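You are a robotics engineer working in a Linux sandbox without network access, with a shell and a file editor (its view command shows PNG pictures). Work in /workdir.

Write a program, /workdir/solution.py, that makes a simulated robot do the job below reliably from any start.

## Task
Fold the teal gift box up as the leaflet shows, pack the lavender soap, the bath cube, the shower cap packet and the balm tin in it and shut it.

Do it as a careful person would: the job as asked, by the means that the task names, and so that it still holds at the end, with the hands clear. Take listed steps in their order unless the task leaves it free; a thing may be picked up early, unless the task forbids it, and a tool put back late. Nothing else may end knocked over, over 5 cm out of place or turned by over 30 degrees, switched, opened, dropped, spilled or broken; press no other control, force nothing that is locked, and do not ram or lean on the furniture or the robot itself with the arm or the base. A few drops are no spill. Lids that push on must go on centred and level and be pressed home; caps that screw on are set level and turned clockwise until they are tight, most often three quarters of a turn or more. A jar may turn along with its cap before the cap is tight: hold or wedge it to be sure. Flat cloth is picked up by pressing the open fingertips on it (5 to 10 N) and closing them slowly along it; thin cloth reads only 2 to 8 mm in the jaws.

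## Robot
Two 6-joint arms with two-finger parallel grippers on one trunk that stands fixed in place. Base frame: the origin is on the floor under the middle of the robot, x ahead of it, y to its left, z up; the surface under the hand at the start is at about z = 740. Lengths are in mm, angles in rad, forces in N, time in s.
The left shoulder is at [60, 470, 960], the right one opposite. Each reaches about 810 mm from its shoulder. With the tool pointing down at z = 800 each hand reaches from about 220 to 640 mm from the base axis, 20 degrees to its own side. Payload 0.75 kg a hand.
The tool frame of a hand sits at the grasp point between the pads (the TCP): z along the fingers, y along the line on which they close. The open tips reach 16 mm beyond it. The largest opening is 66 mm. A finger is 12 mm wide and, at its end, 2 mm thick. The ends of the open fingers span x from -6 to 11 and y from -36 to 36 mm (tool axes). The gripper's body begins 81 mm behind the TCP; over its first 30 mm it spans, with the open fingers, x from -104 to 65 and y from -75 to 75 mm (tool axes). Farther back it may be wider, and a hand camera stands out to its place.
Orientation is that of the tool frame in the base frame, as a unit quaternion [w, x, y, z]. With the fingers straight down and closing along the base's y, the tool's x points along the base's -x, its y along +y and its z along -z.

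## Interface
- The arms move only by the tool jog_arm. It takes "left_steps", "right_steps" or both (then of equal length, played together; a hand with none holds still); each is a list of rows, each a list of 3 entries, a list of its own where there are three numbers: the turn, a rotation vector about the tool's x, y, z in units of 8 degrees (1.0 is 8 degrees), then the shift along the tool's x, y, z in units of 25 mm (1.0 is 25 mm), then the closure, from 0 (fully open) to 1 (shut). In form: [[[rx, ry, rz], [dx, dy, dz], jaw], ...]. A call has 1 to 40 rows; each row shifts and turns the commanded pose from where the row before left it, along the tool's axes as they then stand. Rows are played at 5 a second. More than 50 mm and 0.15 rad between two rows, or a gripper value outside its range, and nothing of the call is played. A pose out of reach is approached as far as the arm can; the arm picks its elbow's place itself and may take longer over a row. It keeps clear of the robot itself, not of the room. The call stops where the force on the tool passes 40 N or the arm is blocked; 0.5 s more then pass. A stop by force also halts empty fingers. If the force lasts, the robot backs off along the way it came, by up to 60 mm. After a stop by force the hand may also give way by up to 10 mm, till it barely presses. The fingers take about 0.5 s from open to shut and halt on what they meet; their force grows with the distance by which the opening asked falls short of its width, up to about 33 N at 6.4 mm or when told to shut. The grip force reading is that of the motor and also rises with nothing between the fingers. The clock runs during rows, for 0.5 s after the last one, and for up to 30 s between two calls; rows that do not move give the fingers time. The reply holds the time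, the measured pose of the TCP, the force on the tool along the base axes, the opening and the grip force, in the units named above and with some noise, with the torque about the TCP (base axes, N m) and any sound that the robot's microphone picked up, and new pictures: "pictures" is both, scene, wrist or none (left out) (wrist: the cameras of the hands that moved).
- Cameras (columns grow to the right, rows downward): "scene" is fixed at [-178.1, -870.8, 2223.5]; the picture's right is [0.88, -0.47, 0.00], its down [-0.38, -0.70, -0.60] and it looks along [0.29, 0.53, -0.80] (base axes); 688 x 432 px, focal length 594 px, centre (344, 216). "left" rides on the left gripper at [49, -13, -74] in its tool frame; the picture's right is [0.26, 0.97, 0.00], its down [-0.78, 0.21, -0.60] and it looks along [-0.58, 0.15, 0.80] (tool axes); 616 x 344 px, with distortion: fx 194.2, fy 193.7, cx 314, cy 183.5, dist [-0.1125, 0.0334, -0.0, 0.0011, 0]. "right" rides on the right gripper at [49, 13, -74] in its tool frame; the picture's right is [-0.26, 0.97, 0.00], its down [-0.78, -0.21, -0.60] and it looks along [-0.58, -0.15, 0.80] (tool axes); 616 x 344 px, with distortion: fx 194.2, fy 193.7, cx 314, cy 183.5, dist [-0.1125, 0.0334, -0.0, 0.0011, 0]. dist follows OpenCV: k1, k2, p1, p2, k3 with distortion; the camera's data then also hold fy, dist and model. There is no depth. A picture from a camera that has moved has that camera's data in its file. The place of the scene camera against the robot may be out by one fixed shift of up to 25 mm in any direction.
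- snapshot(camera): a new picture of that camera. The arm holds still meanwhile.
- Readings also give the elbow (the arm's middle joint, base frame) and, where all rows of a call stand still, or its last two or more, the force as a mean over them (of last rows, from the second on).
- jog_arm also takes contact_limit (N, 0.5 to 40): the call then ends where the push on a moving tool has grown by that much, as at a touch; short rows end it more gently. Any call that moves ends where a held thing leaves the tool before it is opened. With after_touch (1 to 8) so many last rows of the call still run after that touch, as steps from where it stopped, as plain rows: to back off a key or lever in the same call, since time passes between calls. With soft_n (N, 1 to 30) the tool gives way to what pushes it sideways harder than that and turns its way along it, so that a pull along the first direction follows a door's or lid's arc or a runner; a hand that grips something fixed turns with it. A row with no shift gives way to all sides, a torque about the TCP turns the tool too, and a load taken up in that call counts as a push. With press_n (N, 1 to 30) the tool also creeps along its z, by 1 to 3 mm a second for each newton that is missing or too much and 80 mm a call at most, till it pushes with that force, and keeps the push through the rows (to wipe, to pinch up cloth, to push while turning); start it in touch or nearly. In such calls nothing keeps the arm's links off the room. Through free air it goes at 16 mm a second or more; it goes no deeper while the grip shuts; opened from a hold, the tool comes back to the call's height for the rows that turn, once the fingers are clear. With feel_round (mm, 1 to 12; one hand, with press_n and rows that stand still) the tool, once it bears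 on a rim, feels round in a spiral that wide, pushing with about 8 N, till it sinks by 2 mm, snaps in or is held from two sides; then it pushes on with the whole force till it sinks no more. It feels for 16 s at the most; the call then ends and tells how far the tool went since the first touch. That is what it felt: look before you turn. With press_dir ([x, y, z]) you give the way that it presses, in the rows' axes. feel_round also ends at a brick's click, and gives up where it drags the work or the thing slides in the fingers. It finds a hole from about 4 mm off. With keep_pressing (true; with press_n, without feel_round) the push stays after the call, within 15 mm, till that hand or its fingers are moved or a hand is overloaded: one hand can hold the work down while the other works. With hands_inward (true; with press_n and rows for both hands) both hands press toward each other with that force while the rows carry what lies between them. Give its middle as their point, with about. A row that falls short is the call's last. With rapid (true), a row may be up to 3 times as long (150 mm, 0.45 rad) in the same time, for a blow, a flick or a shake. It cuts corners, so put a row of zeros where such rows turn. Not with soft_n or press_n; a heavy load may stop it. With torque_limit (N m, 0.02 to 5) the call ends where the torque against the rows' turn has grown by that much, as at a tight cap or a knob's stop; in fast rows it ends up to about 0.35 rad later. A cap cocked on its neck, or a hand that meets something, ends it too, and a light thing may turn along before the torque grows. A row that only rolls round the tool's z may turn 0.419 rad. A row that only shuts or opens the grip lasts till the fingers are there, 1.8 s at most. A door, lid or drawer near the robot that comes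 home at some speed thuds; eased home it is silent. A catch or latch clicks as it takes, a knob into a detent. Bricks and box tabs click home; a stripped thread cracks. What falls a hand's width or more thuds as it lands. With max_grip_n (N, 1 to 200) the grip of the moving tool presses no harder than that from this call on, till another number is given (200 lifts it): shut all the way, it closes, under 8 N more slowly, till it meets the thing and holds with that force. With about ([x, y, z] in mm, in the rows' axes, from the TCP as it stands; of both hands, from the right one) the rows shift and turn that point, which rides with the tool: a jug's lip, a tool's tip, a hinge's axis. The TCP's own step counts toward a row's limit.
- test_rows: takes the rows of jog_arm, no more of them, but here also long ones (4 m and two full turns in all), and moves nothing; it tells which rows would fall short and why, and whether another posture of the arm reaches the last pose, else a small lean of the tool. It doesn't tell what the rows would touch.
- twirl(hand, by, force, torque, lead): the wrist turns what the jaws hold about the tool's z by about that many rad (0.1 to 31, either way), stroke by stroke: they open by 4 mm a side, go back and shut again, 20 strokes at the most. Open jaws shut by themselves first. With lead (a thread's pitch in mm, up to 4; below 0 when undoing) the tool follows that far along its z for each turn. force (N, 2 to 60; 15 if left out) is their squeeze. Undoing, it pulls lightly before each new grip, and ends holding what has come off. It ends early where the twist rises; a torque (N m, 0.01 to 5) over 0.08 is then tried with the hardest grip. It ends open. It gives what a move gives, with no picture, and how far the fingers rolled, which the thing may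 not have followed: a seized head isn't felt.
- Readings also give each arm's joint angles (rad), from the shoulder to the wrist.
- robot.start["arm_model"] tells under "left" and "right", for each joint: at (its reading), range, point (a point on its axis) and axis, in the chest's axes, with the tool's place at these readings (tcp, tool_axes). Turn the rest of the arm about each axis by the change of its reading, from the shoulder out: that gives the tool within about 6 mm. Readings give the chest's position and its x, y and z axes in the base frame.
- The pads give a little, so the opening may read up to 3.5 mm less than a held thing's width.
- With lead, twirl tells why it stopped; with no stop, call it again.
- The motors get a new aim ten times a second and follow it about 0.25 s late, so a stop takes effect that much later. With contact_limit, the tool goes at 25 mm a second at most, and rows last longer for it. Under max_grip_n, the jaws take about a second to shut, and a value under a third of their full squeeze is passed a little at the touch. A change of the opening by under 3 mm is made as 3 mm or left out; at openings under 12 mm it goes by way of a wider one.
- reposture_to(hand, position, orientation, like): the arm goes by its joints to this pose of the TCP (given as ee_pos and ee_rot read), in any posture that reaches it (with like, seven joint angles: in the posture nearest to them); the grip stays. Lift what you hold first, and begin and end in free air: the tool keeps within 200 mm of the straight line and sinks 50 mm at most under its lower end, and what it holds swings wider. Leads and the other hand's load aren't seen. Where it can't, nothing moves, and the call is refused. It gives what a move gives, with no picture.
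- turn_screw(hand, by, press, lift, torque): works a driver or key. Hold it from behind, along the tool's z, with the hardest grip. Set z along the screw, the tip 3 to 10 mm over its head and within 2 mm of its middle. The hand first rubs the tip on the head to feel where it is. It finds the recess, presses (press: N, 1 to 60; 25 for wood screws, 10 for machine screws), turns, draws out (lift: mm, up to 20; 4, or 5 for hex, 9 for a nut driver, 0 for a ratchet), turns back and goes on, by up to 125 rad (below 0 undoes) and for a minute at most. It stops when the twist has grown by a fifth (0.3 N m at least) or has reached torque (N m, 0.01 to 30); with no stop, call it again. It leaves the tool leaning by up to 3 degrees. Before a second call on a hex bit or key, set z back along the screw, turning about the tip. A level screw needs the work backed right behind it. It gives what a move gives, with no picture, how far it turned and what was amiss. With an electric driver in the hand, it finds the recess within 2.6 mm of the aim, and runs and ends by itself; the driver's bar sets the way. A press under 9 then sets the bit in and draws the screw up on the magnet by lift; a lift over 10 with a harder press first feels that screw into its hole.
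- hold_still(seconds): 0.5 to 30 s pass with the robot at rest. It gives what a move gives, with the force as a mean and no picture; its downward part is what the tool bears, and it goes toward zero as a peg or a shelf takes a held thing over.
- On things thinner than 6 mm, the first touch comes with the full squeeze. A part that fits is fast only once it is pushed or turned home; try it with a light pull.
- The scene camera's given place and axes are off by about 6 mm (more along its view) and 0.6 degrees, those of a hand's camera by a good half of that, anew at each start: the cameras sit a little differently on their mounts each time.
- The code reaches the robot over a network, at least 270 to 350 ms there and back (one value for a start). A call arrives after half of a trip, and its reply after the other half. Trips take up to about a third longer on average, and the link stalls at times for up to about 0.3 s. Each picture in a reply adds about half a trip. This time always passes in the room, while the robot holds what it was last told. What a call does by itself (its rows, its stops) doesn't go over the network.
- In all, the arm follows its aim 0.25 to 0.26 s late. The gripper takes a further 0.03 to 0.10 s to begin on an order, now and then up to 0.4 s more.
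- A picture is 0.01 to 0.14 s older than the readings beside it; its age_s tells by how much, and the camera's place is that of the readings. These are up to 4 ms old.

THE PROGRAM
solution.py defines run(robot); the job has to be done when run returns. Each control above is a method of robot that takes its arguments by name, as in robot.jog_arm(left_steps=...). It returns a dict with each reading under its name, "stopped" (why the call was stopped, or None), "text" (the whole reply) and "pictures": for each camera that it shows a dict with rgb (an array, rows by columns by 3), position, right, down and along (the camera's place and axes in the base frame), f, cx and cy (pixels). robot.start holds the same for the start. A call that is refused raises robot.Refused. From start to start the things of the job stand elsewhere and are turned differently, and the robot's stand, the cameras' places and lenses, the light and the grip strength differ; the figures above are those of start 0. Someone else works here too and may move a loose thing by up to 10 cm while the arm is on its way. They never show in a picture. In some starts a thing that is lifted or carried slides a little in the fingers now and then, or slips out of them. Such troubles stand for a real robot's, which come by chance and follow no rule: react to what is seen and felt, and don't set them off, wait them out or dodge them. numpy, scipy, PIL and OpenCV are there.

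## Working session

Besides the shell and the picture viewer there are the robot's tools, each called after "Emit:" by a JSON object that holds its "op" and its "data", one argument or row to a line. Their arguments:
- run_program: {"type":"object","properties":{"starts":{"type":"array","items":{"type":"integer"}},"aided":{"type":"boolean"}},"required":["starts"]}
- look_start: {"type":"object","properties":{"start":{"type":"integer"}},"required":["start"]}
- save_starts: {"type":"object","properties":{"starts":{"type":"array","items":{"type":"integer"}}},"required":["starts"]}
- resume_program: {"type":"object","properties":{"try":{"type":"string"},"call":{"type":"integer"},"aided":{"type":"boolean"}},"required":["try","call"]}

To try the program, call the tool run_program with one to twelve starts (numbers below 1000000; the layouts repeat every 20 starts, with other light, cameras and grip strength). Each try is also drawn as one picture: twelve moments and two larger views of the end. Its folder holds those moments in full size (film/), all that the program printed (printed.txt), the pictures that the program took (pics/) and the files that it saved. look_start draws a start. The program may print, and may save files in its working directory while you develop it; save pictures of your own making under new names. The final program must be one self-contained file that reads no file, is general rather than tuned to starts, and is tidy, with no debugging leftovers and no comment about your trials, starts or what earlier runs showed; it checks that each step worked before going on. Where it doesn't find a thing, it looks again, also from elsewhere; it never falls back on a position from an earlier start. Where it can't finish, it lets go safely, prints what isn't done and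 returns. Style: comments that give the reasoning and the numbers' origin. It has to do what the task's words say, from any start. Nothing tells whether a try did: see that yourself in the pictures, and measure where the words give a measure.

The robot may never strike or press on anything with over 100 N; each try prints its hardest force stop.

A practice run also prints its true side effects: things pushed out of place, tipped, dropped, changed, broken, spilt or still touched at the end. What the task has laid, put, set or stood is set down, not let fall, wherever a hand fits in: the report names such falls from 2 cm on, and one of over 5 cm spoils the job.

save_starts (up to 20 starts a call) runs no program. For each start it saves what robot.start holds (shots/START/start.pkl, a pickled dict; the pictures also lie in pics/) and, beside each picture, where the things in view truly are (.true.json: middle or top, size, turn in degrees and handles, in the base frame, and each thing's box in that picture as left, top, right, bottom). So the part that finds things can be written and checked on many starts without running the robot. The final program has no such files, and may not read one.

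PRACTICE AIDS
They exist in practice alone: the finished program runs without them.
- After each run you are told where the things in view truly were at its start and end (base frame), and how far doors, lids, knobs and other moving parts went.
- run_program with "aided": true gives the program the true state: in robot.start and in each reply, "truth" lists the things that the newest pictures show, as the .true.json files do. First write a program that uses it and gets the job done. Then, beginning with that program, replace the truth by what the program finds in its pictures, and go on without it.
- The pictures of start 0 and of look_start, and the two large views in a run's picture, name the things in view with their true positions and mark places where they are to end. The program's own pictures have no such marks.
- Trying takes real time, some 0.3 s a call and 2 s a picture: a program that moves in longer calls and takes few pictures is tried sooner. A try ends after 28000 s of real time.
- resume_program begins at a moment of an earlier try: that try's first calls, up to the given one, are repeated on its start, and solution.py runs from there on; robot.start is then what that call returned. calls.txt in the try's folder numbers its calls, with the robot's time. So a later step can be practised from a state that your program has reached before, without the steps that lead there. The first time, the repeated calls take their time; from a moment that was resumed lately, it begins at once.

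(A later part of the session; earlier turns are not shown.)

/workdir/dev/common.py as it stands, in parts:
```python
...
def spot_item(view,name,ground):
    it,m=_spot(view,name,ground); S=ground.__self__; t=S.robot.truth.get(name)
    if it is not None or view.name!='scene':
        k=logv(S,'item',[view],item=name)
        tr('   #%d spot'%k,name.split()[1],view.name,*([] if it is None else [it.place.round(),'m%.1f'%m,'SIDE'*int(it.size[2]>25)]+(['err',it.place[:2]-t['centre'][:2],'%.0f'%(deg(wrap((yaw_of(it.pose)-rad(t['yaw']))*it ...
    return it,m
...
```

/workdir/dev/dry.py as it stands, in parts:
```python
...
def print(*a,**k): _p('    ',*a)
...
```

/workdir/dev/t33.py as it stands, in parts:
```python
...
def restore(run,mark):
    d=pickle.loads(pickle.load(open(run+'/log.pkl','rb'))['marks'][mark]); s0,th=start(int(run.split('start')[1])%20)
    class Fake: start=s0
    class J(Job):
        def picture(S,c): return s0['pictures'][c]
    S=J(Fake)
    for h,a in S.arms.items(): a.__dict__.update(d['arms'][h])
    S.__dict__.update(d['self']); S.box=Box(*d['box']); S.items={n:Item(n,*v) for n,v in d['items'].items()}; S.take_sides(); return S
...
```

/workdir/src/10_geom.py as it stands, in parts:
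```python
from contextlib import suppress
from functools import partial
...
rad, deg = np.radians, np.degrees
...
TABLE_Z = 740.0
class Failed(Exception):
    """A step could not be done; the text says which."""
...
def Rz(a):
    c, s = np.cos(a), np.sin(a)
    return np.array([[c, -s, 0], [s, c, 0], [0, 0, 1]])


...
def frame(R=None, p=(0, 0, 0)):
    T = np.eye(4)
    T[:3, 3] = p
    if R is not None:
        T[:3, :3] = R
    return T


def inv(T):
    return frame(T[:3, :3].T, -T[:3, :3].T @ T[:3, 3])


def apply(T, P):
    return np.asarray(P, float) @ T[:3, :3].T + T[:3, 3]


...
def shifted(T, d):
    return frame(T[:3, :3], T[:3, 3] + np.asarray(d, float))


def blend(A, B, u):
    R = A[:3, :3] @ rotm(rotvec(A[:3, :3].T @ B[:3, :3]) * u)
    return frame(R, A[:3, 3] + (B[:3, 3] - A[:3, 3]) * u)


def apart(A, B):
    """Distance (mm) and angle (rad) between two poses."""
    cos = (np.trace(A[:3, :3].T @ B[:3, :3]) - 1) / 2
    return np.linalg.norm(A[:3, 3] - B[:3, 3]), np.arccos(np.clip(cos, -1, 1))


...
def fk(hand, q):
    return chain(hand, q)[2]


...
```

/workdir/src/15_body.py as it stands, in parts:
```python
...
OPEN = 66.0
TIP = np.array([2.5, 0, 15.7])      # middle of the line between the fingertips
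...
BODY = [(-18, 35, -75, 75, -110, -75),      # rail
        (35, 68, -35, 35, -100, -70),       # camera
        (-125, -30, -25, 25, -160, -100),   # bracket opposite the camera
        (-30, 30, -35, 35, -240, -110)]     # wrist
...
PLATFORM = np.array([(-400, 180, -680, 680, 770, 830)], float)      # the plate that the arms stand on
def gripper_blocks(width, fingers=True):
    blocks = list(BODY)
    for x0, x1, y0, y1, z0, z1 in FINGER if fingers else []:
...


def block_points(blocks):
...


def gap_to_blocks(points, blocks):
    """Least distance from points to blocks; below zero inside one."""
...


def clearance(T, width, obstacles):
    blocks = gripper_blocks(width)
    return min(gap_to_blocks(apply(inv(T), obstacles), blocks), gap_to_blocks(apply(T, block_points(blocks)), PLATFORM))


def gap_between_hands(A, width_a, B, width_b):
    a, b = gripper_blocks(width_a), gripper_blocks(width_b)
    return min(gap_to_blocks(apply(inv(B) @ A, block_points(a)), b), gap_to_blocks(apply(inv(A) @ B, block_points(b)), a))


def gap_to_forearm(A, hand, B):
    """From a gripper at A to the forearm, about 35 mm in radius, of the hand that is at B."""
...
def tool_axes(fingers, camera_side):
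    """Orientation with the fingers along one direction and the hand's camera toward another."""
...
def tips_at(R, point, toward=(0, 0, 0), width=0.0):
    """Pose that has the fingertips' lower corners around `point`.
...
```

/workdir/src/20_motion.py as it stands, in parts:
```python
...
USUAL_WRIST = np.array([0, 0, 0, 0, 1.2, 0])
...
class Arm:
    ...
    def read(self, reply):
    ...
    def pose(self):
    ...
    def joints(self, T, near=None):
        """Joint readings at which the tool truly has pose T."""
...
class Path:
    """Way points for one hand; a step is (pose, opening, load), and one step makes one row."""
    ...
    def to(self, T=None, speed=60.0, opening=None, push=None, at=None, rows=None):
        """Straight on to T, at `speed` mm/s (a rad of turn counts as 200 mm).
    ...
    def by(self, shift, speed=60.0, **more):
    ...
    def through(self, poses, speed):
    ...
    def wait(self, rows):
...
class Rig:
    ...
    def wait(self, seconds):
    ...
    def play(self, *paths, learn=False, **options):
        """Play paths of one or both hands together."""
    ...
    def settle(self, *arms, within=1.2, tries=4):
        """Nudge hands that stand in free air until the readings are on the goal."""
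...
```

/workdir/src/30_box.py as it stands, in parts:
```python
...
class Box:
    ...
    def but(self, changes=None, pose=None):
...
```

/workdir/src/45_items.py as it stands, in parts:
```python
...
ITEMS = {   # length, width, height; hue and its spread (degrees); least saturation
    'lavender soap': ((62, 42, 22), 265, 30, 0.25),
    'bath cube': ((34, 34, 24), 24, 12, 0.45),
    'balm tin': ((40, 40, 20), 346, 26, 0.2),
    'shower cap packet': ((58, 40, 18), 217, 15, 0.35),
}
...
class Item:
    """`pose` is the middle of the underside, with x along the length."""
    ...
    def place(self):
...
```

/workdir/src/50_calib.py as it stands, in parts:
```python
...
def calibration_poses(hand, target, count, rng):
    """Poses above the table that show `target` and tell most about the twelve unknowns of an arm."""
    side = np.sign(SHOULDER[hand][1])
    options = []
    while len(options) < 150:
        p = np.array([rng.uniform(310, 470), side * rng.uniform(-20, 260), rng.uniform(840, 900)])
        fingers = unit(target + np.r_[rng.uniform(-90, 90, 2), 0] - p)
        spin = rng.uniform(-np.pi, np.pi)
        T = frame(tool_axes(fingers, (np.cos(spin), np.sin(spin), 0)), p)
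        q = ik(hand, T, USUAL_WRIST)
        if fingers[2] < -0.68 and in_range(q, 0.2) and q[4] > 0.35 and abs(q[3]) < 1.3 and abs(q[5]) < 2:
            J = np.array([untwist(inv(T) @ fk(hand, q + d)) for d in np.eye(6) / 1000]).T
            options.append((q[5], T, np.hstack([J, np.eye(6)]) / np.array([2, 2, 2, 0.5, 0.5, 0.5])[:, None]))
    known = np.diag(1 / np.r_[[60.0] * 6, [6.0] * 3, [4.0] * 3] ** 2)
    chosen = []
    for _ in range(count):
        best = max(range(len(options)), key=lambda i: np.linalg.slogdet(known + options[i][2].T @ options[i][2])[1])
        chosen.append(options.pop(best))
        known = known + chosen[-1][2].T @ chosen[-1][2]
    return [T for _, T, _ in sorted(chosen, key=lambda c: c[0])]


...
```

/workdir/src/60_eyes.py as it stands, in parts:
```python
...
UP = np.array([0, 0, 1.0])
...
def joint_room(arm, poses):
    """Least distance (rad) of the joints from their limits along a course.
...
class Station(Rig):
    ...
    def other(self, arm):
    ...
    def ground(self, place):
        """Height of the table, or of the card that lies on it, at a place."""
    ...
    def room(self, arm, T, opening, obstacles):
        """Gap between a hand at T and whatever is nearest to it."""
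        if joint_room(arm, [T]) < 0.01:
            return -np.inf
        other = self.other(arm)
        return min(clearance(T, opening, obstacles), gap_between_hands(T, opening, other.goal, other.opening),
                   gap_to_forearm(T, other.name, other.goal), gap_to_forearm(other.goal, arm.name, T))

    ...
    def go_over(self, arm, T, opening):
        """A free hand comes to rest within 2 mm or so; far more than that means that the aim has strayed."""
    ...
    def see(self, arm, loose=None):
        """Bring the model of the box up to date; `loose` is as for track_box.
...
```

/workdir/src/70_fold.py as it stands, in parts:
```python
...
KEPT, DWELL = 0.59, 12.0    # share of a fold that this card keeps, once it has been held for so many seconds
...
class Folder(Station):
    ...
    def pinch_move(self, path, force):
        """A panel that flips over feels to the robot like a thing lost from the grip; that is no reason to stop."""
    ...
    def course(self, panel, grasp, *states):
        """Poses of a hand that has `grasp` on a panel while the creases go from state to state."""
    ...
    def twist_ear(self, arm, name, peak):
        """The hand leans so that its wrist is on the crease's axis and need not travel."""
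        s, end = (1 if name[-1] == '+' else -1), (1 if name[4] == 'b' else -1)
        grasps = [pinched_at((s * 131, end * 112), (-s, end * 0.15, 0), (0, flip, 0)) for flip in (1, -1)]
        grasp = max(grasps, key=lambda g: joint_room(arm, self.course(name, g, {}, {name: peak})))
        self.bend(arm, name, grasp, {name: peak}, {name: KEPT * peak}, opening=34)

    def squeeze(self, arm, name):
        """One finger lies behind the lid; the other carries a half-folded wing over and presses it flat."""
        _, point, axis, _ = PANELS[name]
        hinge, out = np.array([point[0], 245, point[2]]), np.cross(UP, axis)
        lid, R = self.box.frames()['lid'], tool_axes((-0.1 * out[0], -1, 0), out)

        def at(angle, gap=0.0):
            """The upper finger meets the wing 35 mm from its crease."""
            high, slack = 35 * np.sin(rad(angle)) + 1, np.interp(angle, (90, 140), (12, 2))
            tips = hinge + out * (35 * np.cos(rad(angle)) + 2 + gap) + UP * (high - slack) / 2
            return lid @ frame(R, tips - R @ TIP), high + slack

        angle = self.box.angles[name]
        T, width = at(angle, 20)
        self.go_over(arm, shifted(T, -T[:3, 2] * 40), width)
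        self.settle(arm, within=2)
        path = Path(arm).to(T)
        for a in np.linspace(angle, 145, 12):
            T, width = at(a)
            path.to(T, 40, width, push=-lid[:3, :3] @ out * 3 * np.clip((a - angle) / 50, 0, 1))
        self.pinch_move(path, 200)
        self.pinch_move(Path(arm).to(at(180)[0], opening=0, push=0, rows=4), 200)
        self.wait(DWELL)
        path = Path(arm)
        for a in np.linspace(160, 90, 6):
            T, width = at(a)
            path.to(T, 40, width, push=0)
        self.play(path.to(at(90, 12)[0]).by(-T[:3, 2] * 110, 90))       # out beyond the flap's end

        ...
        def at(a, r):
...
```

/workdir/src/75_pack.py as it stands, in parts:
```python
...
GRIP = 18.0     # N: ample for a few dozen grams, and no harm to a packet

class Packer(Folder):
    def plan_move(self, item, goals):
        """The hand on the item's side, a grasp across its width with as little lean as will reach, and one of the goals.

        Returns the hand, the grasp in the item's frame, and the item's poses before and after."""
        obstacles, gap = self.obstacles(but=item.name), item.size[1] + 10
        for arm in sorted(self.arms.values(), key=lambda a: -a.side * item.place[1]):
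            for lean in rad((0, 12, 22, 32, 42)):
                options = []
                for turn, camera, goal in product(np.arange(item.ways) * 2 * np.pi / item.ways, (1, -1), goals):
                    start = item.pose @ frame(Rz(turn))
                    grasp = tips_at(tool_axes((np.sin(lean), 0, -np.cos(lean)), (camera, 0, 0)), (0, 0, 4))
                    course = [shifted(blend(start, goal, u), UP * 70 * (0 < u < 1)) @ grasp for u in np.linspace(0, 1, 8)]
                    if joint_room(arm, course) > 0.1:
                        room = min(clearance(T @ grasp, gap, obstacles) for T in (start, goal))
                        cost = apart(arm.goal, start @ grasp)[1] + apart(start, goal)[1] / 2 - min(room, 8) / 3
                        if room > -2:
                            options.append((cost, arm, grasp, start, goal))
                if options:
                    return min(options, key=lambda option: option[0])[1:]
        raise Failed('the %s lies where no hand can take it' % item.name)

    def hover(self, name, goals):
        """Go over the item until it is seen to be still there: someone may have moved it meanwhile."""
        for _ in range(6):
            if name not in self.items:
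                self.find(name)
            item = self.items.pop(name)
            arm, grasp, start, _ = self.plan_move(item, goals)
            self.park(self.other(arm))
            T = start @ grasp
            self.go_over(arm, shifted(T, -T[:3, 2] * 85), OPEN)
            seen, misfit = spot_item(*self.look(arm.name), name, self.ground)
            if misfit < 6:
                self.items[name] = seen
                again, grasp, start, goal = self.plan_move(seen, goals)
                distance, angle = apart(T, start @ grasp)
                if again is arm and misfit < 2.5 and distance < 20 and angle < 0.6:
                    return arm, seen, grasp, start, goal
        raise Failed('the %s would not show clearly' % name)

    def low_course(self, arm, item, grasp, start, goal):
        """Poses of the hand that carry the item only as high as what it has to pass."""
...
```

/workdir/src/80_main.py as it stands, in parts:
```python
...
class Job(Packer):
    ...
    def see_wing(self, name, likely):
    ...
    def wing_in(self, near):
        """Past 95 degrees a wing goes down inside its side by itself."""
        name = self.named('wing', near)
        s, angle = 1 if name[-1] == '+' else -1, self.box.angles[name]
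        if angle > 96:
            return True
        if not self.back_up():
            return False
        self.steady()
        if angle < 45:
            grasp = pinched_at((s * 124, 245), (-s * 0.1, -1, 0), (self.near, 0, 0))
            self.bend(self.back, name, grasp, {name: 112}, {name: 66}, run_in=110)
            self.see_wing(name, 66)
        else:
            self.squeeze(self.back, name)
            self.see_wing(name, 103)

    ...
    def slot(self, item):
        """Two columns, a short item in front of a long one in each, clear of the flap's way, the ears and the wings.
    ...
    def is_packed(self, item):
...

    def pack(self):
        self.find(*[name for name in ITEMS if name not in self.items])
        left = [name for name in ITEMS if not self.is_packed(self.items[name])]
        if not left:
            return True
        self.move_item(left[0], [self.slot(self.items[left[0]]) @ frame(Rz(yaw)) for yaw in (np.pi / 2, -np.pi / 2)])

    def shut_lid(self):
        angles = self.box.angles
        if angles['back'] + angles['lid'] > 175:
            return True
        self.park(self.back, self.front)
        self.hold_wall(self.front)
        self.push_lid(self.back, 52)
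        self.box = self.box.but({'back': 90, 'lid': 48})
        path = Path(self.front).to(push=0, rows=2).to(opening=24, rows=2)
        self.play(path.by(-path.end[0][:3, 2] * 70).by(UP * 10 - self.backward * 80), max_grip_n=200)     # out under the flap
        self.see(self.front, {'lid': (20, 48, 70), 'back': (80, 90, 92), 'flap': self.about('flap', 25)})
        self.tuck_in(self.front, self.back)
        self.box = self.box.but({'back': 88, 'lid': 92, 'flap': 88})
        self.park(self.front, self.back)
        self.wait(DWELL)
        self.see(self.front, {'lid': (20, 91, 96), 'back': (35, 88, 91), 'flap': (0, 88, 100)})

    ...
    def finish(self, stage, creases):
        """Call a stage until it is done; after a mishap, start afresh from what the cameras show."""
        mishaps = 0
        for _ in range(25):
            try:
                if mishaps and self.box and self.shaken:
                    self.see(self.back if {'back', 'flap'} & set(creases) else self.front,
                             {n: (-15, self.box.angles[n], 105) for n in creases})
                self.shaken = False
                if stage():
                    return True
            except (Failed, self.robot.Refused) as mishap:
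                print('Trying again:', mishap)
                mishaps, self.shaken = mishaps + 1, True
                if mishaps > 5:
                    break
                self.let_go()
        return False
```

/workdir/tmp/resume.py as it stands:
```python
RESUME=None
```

```bash
cd /workdir && cat dev/mk.sh dev/common.py dev/full.py dev/dall.sh && cat dev/dry.py
```

```text
# usage: mk.sh dev/expN.py [RUNDIR MARK]
cd /workdir
python3 - "$2" "$3" <<'P'
import sys,pickle
r=None
if sys.argv[1]:
    r=pickle.load(open(sys.argv[1]+'/log.pkl','rb'))['marks'][sys.argv[2]]; print('resume at call',pickle.loads(r)['n'])
open('tmp/resume.py','w').write('RESUME=%r\n'%r)
P
cat src/[1-8]*.py tmp/resume.py dev/common.py "$1" > solution.py

import pickle,time,sys
np.set_printoptions(precision=1,suppress=True,linewidth=200)
SHORT={'front wall':'front','wall top':'top','inner wall':'inner','back wall':'back','lid':'lid','lid flap':'flap','right side':'side+','left side':'side-','right front ear':'ear_f+','left front ear':'ear_f-','right back ear':'ear_b+','left back ear':'ear_b-','right lid wing':'wing+','left lid wing':'wing-'}
def tr(*a):
    with open('trace.txt','a') as f: print(*a,file=f)
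class Spy:
    """passes calls on and logs pictures with the truth"""
    def __init__(s,robot): s.r=robot; s.start=robot.start; s.Refused=robot.Refused; s.truth={}; s.n=0
    def __getattr__(s,k):
        def f(**kw):
            r=getattr(s.r,k)(**kw); s.n+=1
            if r.get('pictures'):
                for t in r.get('truth',[]): s.truth[t['name']]=t
            if r.get('heard'): tr('   SOUND',s.n,r['heard'])
            if r.get('stopped'): tr('   STOP',s.n,r['stopped'][:110])
            for key in r:
                if 'out of reach' in key: tr('   REACH',s.n,key,r[key])
            return r
        return f
LOG=dict(shots=[],marks={},moves=[])
def err(a): return '%s err %s F %s w %.0f'%(a.name[0],a.pose[:3,3]-a.goal[:3,3],a.felt.round(),a.width)
def tangles(S): return {SHORT[n[14:]]:t['now'] for n,t in S.robot.truth.items() if 'now' in t}
def logv(S,tag,V,**more):
    LOG['shots'].append(dict(tag=tag,views=[dict(name=v.name,jpg=cv2.imencode('.png',v.rgb)[1],f=v.f,centre=v.centre,dist=v.dist,pose=v.pose) for v in V],truth=dict(S.robot.truth),ang=tangles(S),fit=(S.box.pose,dict(S.box.angles)),tools={h:(a.pose,a.width) for h,a in S.arms.items()},**more))
    return len(LOG['shots'])-1
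_spot=spot_item
def spot_item(view,name,ground):
    it,m=_spot(view,name,ground); S=ground.__self__; t=S.robot.truth.get(name)
    if it is not None or view.name!='scene':
        k=logv(S,'item',[view],item=name)
        tr('   #%d spot'%k,name.split()[1],view.name,*([] if it is None else [it.place.round(),'m%.1f'%m,'SIDE'*int(it.size[2]>25)]+(['err',it.place[:2]-t['centre'][:2],'%.0f'%(deg(wrap((yaw_of(it.pose)-rad(t['yaw']))*it.ways))/it.ways)] if t else [])))
    return it,m
class Dev(Job):
    def mark(S,name):
        own={k:v for k,v in S.__dict__.items() if k not in('robot','arms','reply','box','front','back','items')}
        LOG['marks'][name]=pickle.dumps(dict(name=name,n=S.robot.n,arms={h:dict(a.__dict__) for h,a in S.arms.items()},self=own,box=(S.box.pose,S.box.angles),items={n:(i.pose,i.size) for n,i in S.items.items()}))
        tr('== mark',name,'call',S.robot.n,'t',S.reply.get('t'))
    def restore(S):
        d=pickle.loads(RESUME); S.robot.n=d['n']
        for h,a in S.arms.items(): a.__dict__.update(d['arms'][h])
        S.__dict__.update(d['self']); S.box=Box(*d['box']); S.items={n:Item(n,*v) for n,v in d['items'].items()}; S.take_sides(); return d['name']
    def debug(S,tag,arm):
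        S.robot.truth.clear(); k=logv(S,tag,S.look(arm.name)); b=S.robot.truth.get('teal gift box',{})
        tr('   [%d]#%d'%(S.robot.n,k),tag,err(arm),b.get('centre'),b.get('tilt') or '',' '.join('%s:%d'%(k,round(v)) for k,v in sorted(tangles(S).items()) if abs(v-S.box.angles[k])>2))
    def see(S,arm,expected=None):
        S.robot.truth.clear(); old=(S.box.pose,dict(S.box.angles)); V=Job.see(S,arm,expected); expected=expected or {}; T=tangles(S); A=S.box.angles; b=S.robot.truth.get('teal gift box')
        k=logv(S,'see '+next(iter(expected),''),V,box=old,expected=expected)
        pos='%.0f,%.0f,%.0f'%(*S.box.pose[:2,3],deg(yaw_of(S.box.pose)))
        if b:
            d=S.box.pose[:2,3]-b['centre'][:2]
            if np.abs(d).max()>3 or b.get('tilt'): pos+=' !off %s tilt %s'%(d,b.get('tilt'))
        tr('[%d]#%d v%d'%(S.robot.n,k,len(V)),pos,' '.join('%s:%.0f%s'%(n,A[n],'(!%.0f)'%T[n] if abs(T.get(n,A[n])-A[n])>2.5 else '') for n in list(expected)+[n for n in T if n not in expected and abs(T[n]-A[n])>5]))
        return V
    def calibrate(S):
        Job.calibrate(S); b=S.robot.truth.get('teal gift box'); tr('calibrated',S.box.pose[:2,3],b and b['centre'],*[deg(a.offset) for h,a in S.arms.items()])
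    def play(S,*paths,**k):
        rows=max(len(p.steps) for p in paths); plans=[S.aims(p,rows) for p in paths]; before=[(p.arm.q.copy(),p.arm.trim.copy()) for p in paths]
        Job.play(S,*paths,**k); f=sys._getframe(1); who=[]
        while len(who)<3 and f: who+=[f.f_code.co_name]*(f.f_code.co_name not in('play','pinch_move')); f=f.f_back
        for p,(aims,q,way),(q0,trim) in zip(paths,plans,before):
            a=p.arm; LOG['moves'].append(dict(n=S.robot.n,who=who,hand=a.name,q0=q0,want=q,got=a.q.copy(),way=way,trim=trim,lead=aims[-2][0],aim=aims[-1][0],free=k.get('learn',False),load=a.load,rows=len(p.steps),miss=a.pose[:3,3]-a.goal[:3,3],width=(a.width,a.opening),felt=a.felt,pose=a.pose))
    def regain_aim(S,a):
        q=a.q.copy(); was=a.aim_known; Job.regain_aim(S,a); LOG.setdefault('regain',[]).append((S.robot.n,a.name,was,a.q-q))
    def let_go(S): tr('   MISHAP',S.robot.n); Job.let_go(S)
NAMES_ST='ready clear sideF sideN earfF earfN earbF earbN front inner back wingF wingN flap pack shut'.split()
def steps(robot,last='shut',cls=None):
    S=(cls or Dev)(Spy(robot)); done=S.restore() if RESUME else None
    try:
        for n,(lack,stage,creases) in zip(NAMES_ST,S.stages()):
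            if done:
                done=None if n==done else done; continue
            if not S.finish(stage,creases): print('NOT DONE',lack); tr('NOT DONE',lack); S.let_go(); return
            S.wait(.5); S.mark(n)
            if n==last: break
        else: pass
        if last=='shut': S.park(S.front,S.back); print('done')
    finally: pickle.dump(LOG,open('log.pkl','wb'))
def run(robot): steps(robot)
cd /workdir
(python3 dev/dry.py 0,1,2,3,4,5,6,7,8,9 $1 > tmp/d1.txt 2>&1 &  python3 dev/dry.py 10,11,12,13,14,15,16,17,18,19 $1 > tmp/d2.txt 2>&1; wait); cat tmp/d1.txt tmp/d2.txt | uniq | cut -c1-260
# dry run of the whole job with an ideal robot: reports reach failures and clearances.  usage: dry.py STARTS [v]
exec(open('/workdir/dev/lib.py').read())
_p=print; W={}
def print(*a,**k): _p('    ',*a)
def note(k,v,where):
    if v<W.get(k,(1e9,))[0]: W[k]=(v,where)
class Dry(Job):
    def picture(S,c): return S.robot.start['pictures'][c]
    def wait(S,s): pass
    def regain_aim(S,a): a.aim_known=True
    def settle(S,*a,**k): pass
    def play(S,*paths,learn=False,**o):
        rows=max(len(p.steps) for p in paths); plans=[S.aims(p,rows) for p in paths]; f=sys._getframe(1)
        while f.f_code.co_name in('pinch_move','go_over','press_on'): f=f.f_back
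        who=S.stage+'/'+f.f_code.co_name+('' if f is sys._getframe(1) else '*')
        for k in range(0,rows,2):
            now={h:(a.goal,a.opening) for h,a in S.arms.items()}
            for p,pl in zip(paths,plans):
                T,w,_=(p.steps+[p.end]*rows)[k]; now[p.arm.name]=(T,w); q=pl[0][k][0]
                P=apply(T,block_points(gripper_blocks(w))); body=apply(T,block_points(gripper_blocks(w,False)))
                note('plat',gap_to_blocks(P,PLATFORM),who); note('table',body[:,2].min()-740,who)
                if 'clear' not in who and 'pack' not in who: note('leaf',((600-P[:,0])+(P[:,2]-740)*.4).min(),who)
                Wp=T[:3,3]-199.8*T[:3,2]-SHOULDER[p.arm.name]; note('reach',605.8-np.linalg.norm(Wp),who); note('joint',1000*np.minimum(q-Q_LOW,Q_HIGH-q)[[0,1,3,4,5]].min(),who); note('q4',1000*abs(q[4]),who)
                if 'clear' not in who and 'pack' not in who and 'shut' not in who and S.items: note('item',gap_to_blocks(apply(inv(T),np.vstack([apply(i.pose,block_points(i.block)) for i in S.items.values()])),gripper_blocks(w)),who)
            note('hands',gap_between_hands(*now['left'],*now['right']),who)
        for p,(aims,q,way) in zip(paths,plans):
            a=p.arm; a.q=q; a.aim=q; a.goal,a.opening,a.load=p.end; a.width=a.opening+(5 if 0<a.opening<66 else 0); a.aim_known=True
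            if S.held and a.opening==0: a.width=S.held
        S.heard+='click'; S.rows+=rows+3
    def calibrate(S):
        b=S.th['teal gift box']; S.box=Box(on_table(*b['centre'][:2],rad(b['yaw'])))
        for a in S.arms.values(): a.offset=S.rng.normal(size=6)*[.03,.03,.03,.04,.04,.04]*NOISE; a.goal=a.pose
        S.play(*[Path(a).swing(rest_pose(a.name),OPEN) for a in S.arms.values()])
        S.true={n:Item(n,frame(Rz(rad(S.th[n]['yaw'])),np.r_[S.th[n]['centre'][:2],S.ground(np.array(S.th[n]['centre']))])) for n in ITEMS}; return True
    def drag(S,goal):
        Job.drag(S,goal); S.box=S.box.but(pose=goal@frame(Rz(S.rng.uniform(-.06,.06)*NOISE),np.r_[S.rng.uniform(-8,8,2)*NOISE,0]))
    def see(S,arm,expected=None):
        S.box=S.box.but({n:a+(1 if a==12 else 0) for n,(_,a,_) in (expected or {}).items()}); return [0,0]
    def look(S,*c): return [0]*len(c)
    def low_course(S,arm,item,grasp,start,goal):
        c=Job.low_course(S,arm,item,grasp,start,goal); S.true[item.name]=Item(item.name,goal)
        S.moves.append('%s%.0f/%.0f'%(item.name.split()[1][:3],deg(np.arccos(-grasp[2,2])),max(apply(T,TIP)[2] for T in c)-744)); return c
    def move_item(S,name,goals): S.held=ITEMS[name][0][1]-1; Job.move_item(S,name,goals); S.held=0
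def spot_item(view,name,ground): return ground.__self__.true[name],0
NOISE=1
for st in eval('[%s]'%sys.argv[1]):
    s0,th=start(st)
    class Fake: start=s0; Refused=KeyError
    S=Dry(Fake); S.th=th; S.rng=np.random.default_rng(st); S.held=0; S.moves=[]; S.rows=0; W.clear()
    for n,(lack,stage,creases) in zip('ready clear sideF sideN earfF earfN earbF earbN front inner back wingF wingN flap pack shut'.split(),S.stages()):
        S.stage=n
        if not S.finish(stage,creases): _p('  NOT DONE',n); break
    lim=dict(plat=15,table=8,leaf=0,reach=8,joint=60,q4=200,item=8,hands=8)
    _p(st,'%ds'%(S.rows/5),*S.moves,'|',' | '.join('%s %.0f %s'%(k,v,w) for k,(v,w) in W.items() if v<lim[k] or len(sys.argv)>2))
```

```bash
cd /workdir && cp -r src tmp/src_bak_053 && python3 - <<'P'
import re
def sub(f,a,b,n=1):
    s=open(f).read(); assert s.count(a)>=1,(f,a); open(f,'w').write(s.replace(a,b,n))
# platform gap
sub('src/15_body.py','''def clearance(T, width, obstacles):
    blocks = gripper_blocks(width)
    return min(gap_to_blocks(apply(inv(T), obstacles), blocks), gap_to_blocks(apply(T, block_points(blocks)), PLATFORM))
''','''def clearance(T, width, obstacles):
    return gap_to_blocks(apply(inv(T), obstacles), gripper_blocks(width))


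def gap_to_platform(T, width=OPEN):
    return gap_to_blocks(apply(T, block_points(gripper_blocks(width))), PLATFORM)
''')
sub('src/60_eyes.py','''        return min(clearance(T, opening, obstacles), gap_between_hands(T, opening, other.goal, other.opening),
                   gap_to_forearm(T, other.name, other.goal), gap_to_forearm(other.goal, arm.name, T))''',
'''        return min(clearance(T, opening, obstacles), gap_to_platform(T, opening),
                   gap_between_hands(T, opening, other.goal, other.opening),
                   gap_to_forearm(T, other.name, other.goal), gap_to_forearm(other.goal, arm.name, T))''')
sub('src/50_calib.py','''and abs(q[3]) < 1.3 and abs(q[5]) < 2:''','''and abs(q[3]) < 1.3 and abs(q[5]) < 2 \\
                and gap_to_platform(T) > 20:''')
# ear start angle
sub('src/70_fold.py','''        grasp = max(grasps, key=lambda g: joint_room(arm, self.course(name, g, {}, {name: peak})))
''','''        # An ear that was bent back asks more roll than the wrist has; the closing jaws then bring it the first bit.
        for _ in range(5):
            rooms = [joint_room(arm, self.course(name, grasp, {}, {name: peak})) for grasp in grasps]
            if max(rooms) > 0.03:
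                break
            self.box = self.box.but({name: self.box.angles[name] + 6})
        grasp = grasps[np.argmax(rooms)]
''')
sub('src/80_main.py','''{n: (-15, self.box.angles[n], 105) for n in creases})''','''{n: (-45 if 'ear' in n else -15, self.box.angles[n], 108) for n in creases})''')
sub('src/70_fold.py','''        self.pinch_move(Path(arm).to(at(180)[0], opening=0, push=0, rows=4), 200)
        self.wait(DWELL)''','''        self.pinch_move(Path(arm).to(at(180)[0], opening=0, push=0, rows=4), 200)
        self.wait(DWELL / 3)        # held for less long, it comes back to about 98 degrees''')
sub('src/80_main.py','''        if angle > 96:''','''        if angle > 94.5:''')
sub('src/80_main.py','''self.see_wing(name, 103)''','''self.see_wing(name, 99)''')
P
sed -n 1,60p dev/t33.py; cat dev/lib.py; ls runs | tail -20
```

```text
exec(open('/workdir/dev/lib.py').read())
def restore(run,mark):
    d=pickle.loads(pickle.load(open(run+'/log.pkl','rb'))['marks'][mark]); s0,th=start(int(run.split('start')[1])%20)
    class Fake: start=s0
    class J(Job):
        def picture(S,c): return s0['pictures'][c]
    S=J(Fake)
    for h,a in S.arms.items(): a.__dict__.update(d['arms'][h])
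    S.__dict__.update(d['self']); S.box=Box(*d['box']); S.items={n:Item(n,*v) for n,v in d['items'].items()}; S.take_sides(); return S
if __name__=='__main__':
    S=restore('runs/052_start7','earbF'); name='ear_b-'; arm=S.back; s,end=-1,1; print(deg(arm.offset),S.box.angles[name],S.box.pose[:2,3])
    for lean in (0,.15,.3):
      for flip in (1,-1):
        g=pinched_at((s*131,end*112),(-s,end*lean,0),(0,flip,0)); q=USUAL_WRIST; Q=[]
        for T in S.course(name,g,{},{name:158}): q=arm.joints(T,q); Q.append(deg(q))
        print(lean,flip,Q[0],Q[len(Q)//2],Q[-1],joint_room(arm,S.course(name,g,{},{name:158})))
    S=restore('runs/052_start4','ready'); M=pickle.load(open('runs/052_start4/log.pkl','rb'))['moves']
    T=[m for m in M if m['n']<94][-1]['pose']; T=shifted(T,T[:3,2]*30); print(T[:3,:]); 
    for b in gripper_blocks(56): print(b,gap_to_blocks(apply(T,block_points(b[None])),PLATFORM).round(),end=' | ')
import glob,pickle,json,sys,time
for _f in sorted(glob.glob('/workdir/src/[1-8]*.py')): exec(compile(open(_f).read(),_f,'exec'))
np.set_printoptions(precision=1,suppress=True,linewidth=200)
def start(i):
    s=pickle.load(open(f'/workdir/shots/{i}/start.pkl','rb'))
    if 'pictures' not in s: s['pictures']={k:s[k] for k in('scene','left','right')}
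    th={}
    for c in ['scene','left','right']:
        for t in json.load(open(f'/workdir/shots/{i}/pics/000_{c}.true.json'))['things']: th[t['name']]=t
    return s,th
def draw(view,box,k=1,pose=None,col=(0,0,255),im=None):
    if im is None: im=cv2.resize(view.rgb[...,::-1],None,fx=k,fy=k,interpolation=cv2.INTER_CUBIC)
    F=box.frames()
    for n in NAMES:
        O=PANELS[n][3]; P=np.vstack([a+(b-a)*np.linspace(0,1,12)[:,None] for a,b in zip(O,np.roll(O,-1,0))])
        P=apply(F[n],np.c_[P,0*P[:,0]+CARD/2]); uv,ok=view.project(P,pose); uv=np.int32(((uv+.5)*k-.5)*8)
        for i in range(len(P)-1):
            if ok[i] and ok[i+1]: cv2.line(im,tuple(map(int,uv[i])),tuple(map(int,uv[i+1])),col,1,cv2.LINE_AA,3)
    return im
def logged_view(v):
    P=v['pose']; V=View(v['name'],dict(rgb=v['rgb'] if 'rgb' in v else cv2.imdecode(v['jpg'],1),f=v['f'][0],fy=v['f'][1],cx=v['centre'][0]+.5,cy=v['centre'][1]+.5,dist=v['dist'],right=P[:3,0],down=P[:3,1],along=P[:3,2],position=P[:3,3])); return V
045_start0
045_start12
045_start19
046_start0
046_start12
046_start15
046_start4
046_start6
046_start7
047_start0
048_start6
049_start6
050_start6
051_start0
052_start1
052_start2
052_start3
052_start4
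052_start5
052_start7
```

```bash
cd /workdir && python3 - <<'P'
def sub(f,a,b,n=1):
    s=open(f).read(); assert s.count(a)>=1,(f,a); open(f,'w').write(s.replace(a,b,n))
f='src/75_pack.py'
sub(f,'''class Packer(Folder):
    def plan_move''','''class Packer(Folder):
    def __init__(self, robot):
        super().__init__(robot)
        self.in_vain = []       # poses of the hand for grasps that came to nothing
        self.fallen = set()

    def may_try(self, arm, T):
        """The robot keeps off its platform by its readings, which differ from the true pose, so both have to be clear."""
        poses = T, shifted(T, -T[:3, 2] * 85), fk(arm.name, arm.joints(T, USUAL_WRIST))
        return min(map(gap_to_platform, poses)) > 14 and not any(np.all(np.less(apart(T, U), (30, 0.15))) for U in self.in_vain)

    def plan_move''')
sub(f,'''if joint_room(arm, course) > 0.1:''','''if joint_room(arm, course) > 0.1 and self.may_try(arm, course[0]):''')
sub(f,'''        raise Failed('the %s lies where no hand can take it' % item.name)''','''        self.in_vain.clear()
        raise Failed('the %s lies where no hand can take it' % item.name)''')
sub(f,'''            self.go_over(arm, shifted(T, -T[:3, 2] * 85), OPEN)
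''','''            with self.trying(T):
                self.go_over(arm, shifted(T, -T[:3, 2] * 85), OPEN)
''')
sub(f,'''    def plan_move''','''    @contextmanager
    def trying(self, T):
        try:
            yield
        except Failed:
            self.in_vain.append(T)
            raise

    def plan_move''')
s=open(f).read(); i=s.index('    def move_item')
s=s[:i]+'''    def carry(self, arm, item, grasp, start, goal):
        """If the move is cut short, the jaws tell why: what they still hold is set down where it is."""
        try:
            self.play(Path(arm).through(self.low_course(arm, item, grasp, start, goal), 80))
            self.settle(arm, within=2)
            self.play(Path(arm).to(shifted(goal, UP * 10) @ grasp, 50).to(shifted(goal, -UP) @ grasp, 20))
        except Failed as mishap:
            self.play(Path(arm).to(opening=0, rows=1).wait(5))
            if arm.width > 12:
                self.play(Path(arm).by(UP * (self.ground(arm.pose[:3, 3]) + 5 - apply(arm.pose, TIP)[2]), 30))
                raise mishap
        if arm.width < 12:
            print('The %s has slipped out of the fingers.' % item.name)
            self.fallen.add(item.name)
            self.items.clear()      # it may have knocked the others

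    def move_item(self, name, goals):
        """Set the item down at one of the goals, and see where it then lies."""
        arm, item, grasp, start, goal = self.hover(name, goals)
        width, T = item.size[1], start @ grasp
        obstacles = self.obstacles(but=name)
        opening = max([w for w in (width + 22, width + 15) if clearance(T, w, obstacles) > 3] + [width + 10])
        del self.items[name]
        with self.trying(T):
            self.play(Path(arm).to(shifted(T, -T[:3, 2] * 65), opening=opening).to(shifted(T, -T[:3, 2] * 30)), learn=True)
            self.settle(arm)
            self.play(Path(arm).to(T, 40).to(opening=0, rows=6), max_grip_n=GRIP)
            try:
                if abs(arm.width + 1.5 - width) > 5:
                    raise Failed('the fingers missed the %s' % name)
                self.carry(arm, item, grasp, start, goal)
            finally:
                path = Path(arm).to(opening=min(arm.width + 13, OPEN), rows=1).wait(2)
                self.play(path.by(-path.end[0][:3, 2] * 85, 70), max_grip_n=200)
        self.play(Path(arm).to(opening=OPEN, rows=1))
        seen, misfit = spot_item(self.see(arm)[1], name, self.ground)
        if misfit < 3.5:
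            self.items[name] = seen
'''
open(f,'w').write(s)
sub('src/10_geom.py','from contextlib import suppress','from contextlib import contextmanager, suppress')
sub('src/80_main.py','''        left = [name for name in ITEMS if not self.is_packed(self.items[name])]
        if not left:
            return True
''','''        left = [name for name in ITEMS if name in self.fallen or not self.is_packed(self.items[name])]
        if not left:
            return True
        self.fallen.discard(left[0])
''')
sub('src/80_main.py','''    def pack(self):
''','''    def pack(self):
        """What has fallen into the box is taken up again and set down properly."""
''')
P
sed -i 's/self.play(Path(arm).to(opening=OPEN, rows=1))\n//' src/75_pack.py; sh dev/dall.sh
```

```text
0 662s cap0/15 cub0/15 soa0/71 cub12/127 tin0/67 cap0/127 | joint 49 pack/carry
1 712s cap0/15 cub0/15 tin0/15 soa0/71 cub12/127 tin0/67 cap0/126 | plat 10 shut/shut_lid | leaf -6 wingF/bend | joint 53 pack/carry | q4 148 inner/bend
2 670s cap0/15 tin0/15 soa0/71 cub12/127 tin0/67 cap0/126 | plat 12 shut/shut_lid | q4 150 inner/bend
3 687s cap0/15 cub0/15 soa0/71 cub12/127 tin0/67 cap0/127 | plat 12 shut/shut_lid | leaf -6 wingF/bend | joint 43 pack/carry
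4 731s cap0/15 soa0/15 tin0/15 cub42/18 soa0/71 cub12/127 tin0/67 cap0/126 | table 7 clear/move_item | joint 42 pack/carry
5 736s tin0/15 cub0/15 soa0/15 cap0/15 soa0/71 cub22/128 tin0/67 cap0/126 | plat 11 shut/shut_lid | q4 164 inner/bend
6 698s cub0/15 tin0/15 cap32/42 soa0/71 cub12/127 tin0/67 cap0/127 | plat 14 shut/shut_lid | joint 34 clear/move_item | q4 113 clear/carry
7 697s tin0/15 cap0/15 soa0/128 cub0/67 tin12/127 cap0/71 | plat 13 shut/shut_lid | leaf -10 wingF/bend | joint 41 pack/carry | q4 172 inner/bend
8 695s cub0/15 cap32/42 soa0/71 cub22/128 tin0/67 cap0/126 | joint 58 clear/move_item | q4 90 clear/carry
9 715s cub0/15 soa0/15 tin0/15 soa0/69 cub12/127 tin0/67 cap0/127 | plat 9 shut/shut_lid | leaf -0 wingF/bend | q4 141 inner/bend
10 725s cap0/15 cub0/15 tin0/15 soa0/15 soa0/71 cub22/128 tin0/67 cap0/126 | 
11 688s tin0/15 cap0/15 soa0/71 cub22/103 tin0/67 cap0/126 | 
12 738s cub12/16 tin0/15 soa0/15 cap0/41 soa0/67 cub22/129 tin0/67 cap0/126 | plat 14 shut/shut_lid
13 731s cap0/15 tin0/15 cub0/15 soa0/15 soa0/71 cub22/128 tin0/67 cap0/126 | plat 9 shut/shut_lid | joint 15 sideF/lift_from_flat | q4 149 inner/bend
     Trying again: the lavender soap lies where no hand can take it
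  NOT DONE pack
14 558s cub0/15 tin0/40 | leaf -6 wingF/bend | joint 54 wingF/squeeze*
15 680s soa0/15 soa0/67 cub12/117 tin0/67 cap0/116 | reach 7 pack/carry | joint 31 pack/carry
16 718s cub0/15 soa0/15 cap0/15 soa0/71 cub12/128 tin0/67 cap0/126 | leaf -4 wingF/bend | joint 48 pack/carry | q4 138 inner/bend
17 707s cap0/15 cub0/15 soa0/15 soa0/71 cub22/128 tin0/67 cap0/126 | leaf -6 wingF/bend
18 692s cub12/16 cap22/42 soa0/71 cub22/128 tin0/67 cap0/127 | leaf -14 wingF/bend | q4 125 inner/bend
19 713s cub0/35 soa0/15 tin0/15 soa0/67 cub22/128 tin0/67 cap0/126 | plat 14 shut/shut_lid | leaf -2 wingF/bend | q4 181 inner/bend
```

```bash
cd /workdir && python3 - <<'P'
exec(open('/workdir/dev/lib.py').read())
for i in range(20):
    s,th=start(i)
    print(i,' '.join('%s(%.0f,%.0f,%.0f)'%(n.split()[1][:3],*th[n]['centre'][:2],th[n]['yaw']) for n in ITEMS),'box %.0f,%.0f,%.0f'%(*th['teal gift box']['centre'][:2],th['teal gift box']['yaw']))
P
```

```text
0 soa(511,389,-59) cub(369,-318,39) tin(269,344,25) cap(520,-380,-158) box 371,22,-149
1 soa(581,322,-24) cub(322,-291,125) tin(300,267,38) cap(403,-358,-79) box 472,66,170
2 soa(286,356,-52) cub(596,-532,-82) tin(555,300,118) cap(376,-458,-177) box 352,-44,-178
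3 soa(514,405,-35) cub(409,-344,161) tin(382,521,-134) cap(492,-357,148) box 407,37,168
4 soa(408,293,-60) cub(229,-271,-79) tin(285,288,125) cap(476,-436,6) box 348,-30,-155
5 soa(543,287,112) cub(533,-380,87) tin(423,384,-105) cap(551,-280,145) box 414,-45,163
6 soa(570,424,150) cub(426,-335,83) tin(380,306,-169) cap(689,-149,41) box 438,40,154
7 soa(599,450,-21) cub(643,-429,26) tin(314,382,-141) cap(400,-311,67) box 369,-27,-26
8 soa(612,397,-166) cub(534,-394,-143) tin(584,486,17) cap(660,-223,76) box 432,86,-169
9 soa(413,381,-66) cub(396,-425,48) tin(573,213,-42) cap(590,-416,-23) box 443,-15,168
10 soa(509,259,-6) cub(337,-371,-155) tin(316,335,165) cap(407,-378,-5) box 396,4,151
11 soa(521,374,173) cub(625,-328,15) tin(421,403,82) cap(288,-282,-9) box 445,64,-178
12 soa(474,337,-93) cub(647,-354,-13) tin(388,340,11) cap(572,-274,-90) box 460,-18,-173
13 soa(483,269,-26) cub(317,-373,131) tin(401,378,128) cap(415,-399,-119) box 472,1,175
14 soa(277,398,60) cub(358,-366,155) tin(309,320,-10) cap(419,-474,88) box 472,101,-174
15 soa(367,276,-95) cub(627,-447,-82) tin(493,416,-75) cap(630,-360,-128) box 403,-57,-173
16 soa(409,341,100) cub(577,-355,-165) tin(333,477,45) cap(564,-269,-177) box 420,95,-171
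17 soa(527,268,53) cub(558,-384,83) tin(270,332,-112) cap(335,-392,-64) box 367,58,-173
18 soa(558,401,-14) cub(646,-309,108) tin(434,432,116) cap(640,-206,-177) box 455,2,177
19 soa(318,325,-116) cub(569,-326,-103) tin(582,297,-24) cap(528,-432,-101) box 440,63,-177
```

```bash
cd /workdir && cat > dev/t35.py <<'P'
# where can an item be taken and brought to a clearing spot / into the box
exec(open('/workdir/dev/t33.py').read().split("if __name__")[0])
S=restore('runs/052_start1','flap'); rng=np.random.default_rng(0)
name=list(ITEMS)[int(sys.argv[1])]; side=int(sys.argv[2])
print(name,S.box.pose[:2,3],{h:deg(a.offset).round(1) for h,a in S.arms.items()})
for y in (150,220,290,360,430,500,570,630):
    row=[]
    for x in (200,230,260,300,360,450,550,620,680,740):
        c=[0,0]
        for yaw in rad(np.arange(0,180,36)):
            it=Item(name,frame(Rz(yaw),(x,y*side,740))); S.items={name:it}
            for k,goals in enumerate(([frame(Rz(a),(410,510*side,740)) for a in (0,np.pi)],[S.slot(it)@frame(Rz(a)) for a in (np.pi/2,-np.pi/2)])):
                try: S.plan_move(it,goals); c[k]+=1
                except Failed: pass
        row.append('%d:%d/%d'%(x,*c))
    print(y,*row,flush=True)
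P
(python3 dev/t35.py 0 1 > tmp/a.txt & python3 dev/t35.py 1 -1 > tmp/b.txt; wait); cat tmp/a.txt tmp/b.txt
```

```text
lavender soap [394.3  57.6] {'left': array([ 0.8,  0.3, -0.3, -2.7,  1. ,  1.9]), 'right': array([ 0.6,  0.6, -0.3, -2.2,  1.2, -1.2])}
150 200:0/0 230:1/1 260:2/2 300:3/3 360:4/4 450:3/3 550:4/4 620:3/3 680:1/1 740:0/0
220 200:1/1 230:2/2 260:4/4 300:5/5 360:5/5 450:5/5 550:5/5 620:4/4 680:2/2 740:0/0
290 200:1/1 230:3/3 260:5/4 300:5/5 360:5/5 450:5/5 550:5/5 620:5/5 680:4/4 740:2/1
360 200:1/1 230:3/3 260:5/5 300:5/5 360:5/5 450:5/5 550:5/5 620:5/5 680:4/4 740:2/2
430 200:1/1 230:3/3 260:5/5 300:5/5 360:5/5 450:5/5 550:5/5 620:5/5 680:4/4 740:3/2
500 200:1/1 230:3/3 260:5/5 300:5/5 360:5/5 450:5/5 550:5/5 620:5/5 680:3/3 740:3/2
570 200:1/1 230:3/3 260:5/5 300:5/5 360:5/5 450:5/5 550:5/5 620:5/5 680:4/4 740:2/1
630 200:1/1 230:3/3 260:5/5 300:5/5 360:5/5 450:5/5 550:5/5 620:5/5 680:4/4 740:2/1
bath cube [394.3  57.6] {'left': array([ 0.8,  0.3, -0.3, -2.7,  1. ,  1.9]), 'right': array([ 0.6,  0.6, -0.3, -2.2,  1.2, -1.2])}
150 200:0/0 230:0/0 260:0/0 300:3/2 360:5/5 450:3/2 550:5/4 620:5/5 680:3/3 740:0/0
220 200:0/0 230:0/0 260:1/1 300:3/3 360:3/3 450:5/5 550:5/5 620:5/5 680:5/5 740:1/0
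290 200:1/1 230:4/4 260:5/5 300:5/5 360:5/5 450:5/5 550:5/5 620:5/5 680:5/5 740:2/1
360 200:1/1 230:5/5 260:5/5 300:5/5 360:5/5 450:5/5 550:5/5 620:5/5 680:5/5 740:4/3
430 200:1/1 230:5/5 260:5/5 300:5/5 360:5/5 450:5/5 550:5/5 620:5/5 680:5/5 740:5/4
500 200:1/1 230:5/5 260:5/5 300:5/5 360:5/5 450:5/5 550:5/5 620:5/5 680:5/5 740:5/4
570 200:1/1 230:5/5 260:5/5 300:5/5 360:5/5 450:5/5 550:5/5 620:5/5 680:5/5 740:4/4
630 200:1/1 230:5/5 260:5/5 300:5/5 360:5/5 450:5/5 550:5/5 620:5/5 680:5/5 740:4/4
```

```bash
cd /workdir && python3 - <<'P'
def sub(f,a,b,n=1):
    s=open(f).read(); assert s.count(a)>=1,(f,a); open(f,'w').write(s.replace(a,b,n))
f='src/75_pack.py'
s=open(f).read(); i=s.index('    def may_try'); j=s.index('    @contextmanager')
s=s[:i]+'''    def may_try(self, arm, T, care):
        """The robot keeps off its platform by its readings, which differ from the true pose, so both have to be clear."""
        if any(np.all(np.less(apart(T, U), (30, 0.15))) for U in self.in_vain):
            return False
        poses = T, shifted(T, -T[:3, 2] * 85), fk(arm.name, arm.joints(T, USUAL_WRIST))
        over_table = apply(T, block_points(np.array(BODY, float)))[:, 2].min() - TABLE_Z
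        return min(over_table, *map(gap_to_platform, poses)) > 14 * care

'''+s[j:]
i=s.index('        for arm in sorted(self.arms.values(), key=lambda a: -a.side'); j=s.index('        self.in_vain.clear()')
s=s[:i]+'''        arms = sorted(self.arms.values(), key=lambda a: -a.side * item.place[1])
        for care, arm, lean in product((1, 0.3), arms, rad((0, 12, 22, 32, 42, 52))):
            options = []
            for turn, camera, goal in product(np.arange(item.ways) * 2 * np.pi / item.ways, (1, -1), goals):
                start = item.pose @ frame(Rz(turn))
                grasp = tips_at(tool_axes((np.sin(lean), 0, -np.cos(lean)), (camera, 0, 0)), (0, 0, 4))
                course = [shifted(blend(start, goal, u), UP * 70 * (0 < u < 1)) @ grasp for u in np.linspace(0, 1, 8)]
                if joint_room(arm, course) > 0.1 * care and self.may_try(arm, course[0], care):
                    room = min(clearance(T @ grasp, gap, obstacles) for T in (start, goal))
                    cost = apart(arm.goal, start @ grasp)[1] + apart(start, goal)[1] / 2 - min(room, 8) / 3
                    if room > -2:
                        options.append((cost, arm, grasp, start, goal))
            if options:
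                return min(options, key=lambda option: option[0])[1:]
'''+s[j:]
open(f,'w').write(s)
P
sed -i 's/\[.03,.03,.03,.04,.04,.04\]/[.015,.015,.015,.04,.04,.04]/' dev/dry.py; sh dev/dall.sh
```

```text
0 662s cap0/15 cub0/15 soa0/71 cub12/127 tin0/67 cap0/127 | 
1 712s cap0/15 cub0/15 tin0/15 soa0/71 cub12/127 tin0/67 cap0/126 | plat 10 shut/shut_lid | leaf -6 wingF/bend | joint 45 pack/carry | q4 148 inner/bend
2 670s cap0/15 tin0/15 soa0/71 cub12/127 tin0/67 cap0/126 | plat 12 shut/shut_lid | q4 150 inner/bend
3 687s cap0/15 cub0/15 soa0/71 cub12/127 tin0/67 cap0/127 | plat 12 shut/shut_lid | leaf -6 wingF/bend | joint 46 pack/carry
4 730s cap0/15 soa0/15 tin0/15 cub32/17 soa0/71 cub12/127 tin0/67 cap0/126 | joint 40 pack/carry
5 736s tin0/15 cub0/15 soa0/15 cap0/15 soa0/71 cub22/128 tin0/67 cap0/126 | plat 11 shut/shut_lid | q4 164 inner/bend
6 698s cub0/15 tin0/15 cap42/43 soa0/71 cub12/127 tin0/67 cap0/127 | plat 14 shut/shut_lid | joint 47 pack/carry | q4 122 clear/carry
7 695s tin0/15 cap0/15 soa0/128 cub0/67 tin12/127 cap0/71 | plat 13 shut/shut_lid | leaf -10 wingF/bend | q4 172 inner/bend
8 695s cub0/15 cap32/42 soa0/71 cub22/128 tin0/67 cap0/126 | joint 44 clear/move_item | q4 91 clear/carry
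9 715s cub0/15 soa0/15 tin0/15 soa0/69 cub12/127 tin0/67 cap0/127 | plat 9 shut/shut_lid | leaf -0 wingF/bend | q4 141 inner/bend
10 725s cap0/15 cub0/15 tin0/15 soa0/15 soa0/71 cub22/128 tin0/67 cap0/126 | 
11 688s tin0/15 cap0/15 soa0/71 cub22/103 tin0/67 cap0/126 | 
12 739s cub12/16 tin0/15 soa0/15 cap0/41 soa0/67 cub12/128 tin0/67 cap0/126 | plat 14 shut/shut_lid | joint 52 pack/carry
13 731s cap0/15 tin0/15 cub0/15 soa0/15 soa0/71 cub22/128 tin0/67 cap0/126 | plat 9 shut/shut_lid | q4 149 inner/bend
14 696s cub0/15 tin0/40 soa12/72 cub22/128 tin0/67 cap0/126 | leaf -6 wingF/bend | reach 8 shut/park* | joint 54 wingF/squeeze*
15 680s soa0/15 soa0/67 cub22/118 tin0/67 cap0/116 | 
16 718s cub0/15 soa0/15 cap0/15 soa0/71 cub12/128 tin0/67 cap0/126 | leaf -4 wingF/bend | joint 54 pack/carry | q4 138 inner/bend
17 707s cap0/15 cub0/15 soa0/15 soa0/71 cub22/128 tin0/67 cap0/126 | leaf -6 wingF/bend
18 692s cub12/16 cap22/42 soa0/71 cub22/128 tin0/67 cap0/127 | leaf -14 wingF/bend | q4 125 inner/bend
19 713s cub0/35 soa0/15 tin0/15 soa0/67 cub22/128 tin0/67 cap0/126 | plat 14 shut/shut_lid | leaf -2 wingF/bend | q4 181 inner/bend
```

```bash
cd /workdir && python3 - <<'P'
def sub(f,a,b,n=1):
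    s=open(f).read(); assert s.count(a)>=1,(f,a); open(f,'w').write(s.replace(a,b,n))
sub('src/80_main.py','''path.by(-path.end[0][:3, 2] * 70).by(UP * 10 - self.backward * 80)''','''path.by(-path.end[0][:3, 2] * 65 + UP * 14).by(-self.backward * 80)''')
P
python3 dev/dry.py 9,13; sh dev/mk.sh dev/full.py
```

```text
9 715s cub0/15 soa0/15 tin0/15 soa0/69 cub12/127 tin0/67 cap0/127 | plat 12 shut/shut_lid | leaf -0 wingF/bend | q4 141 inner/bend
13 731s cap0/15 tin0/15 cub0/15 soa0/15 soa0/71 cub22/128 tin0/67 cap0/126 | plat 13 shut/shut_lid | q4 149 inner/bend
```

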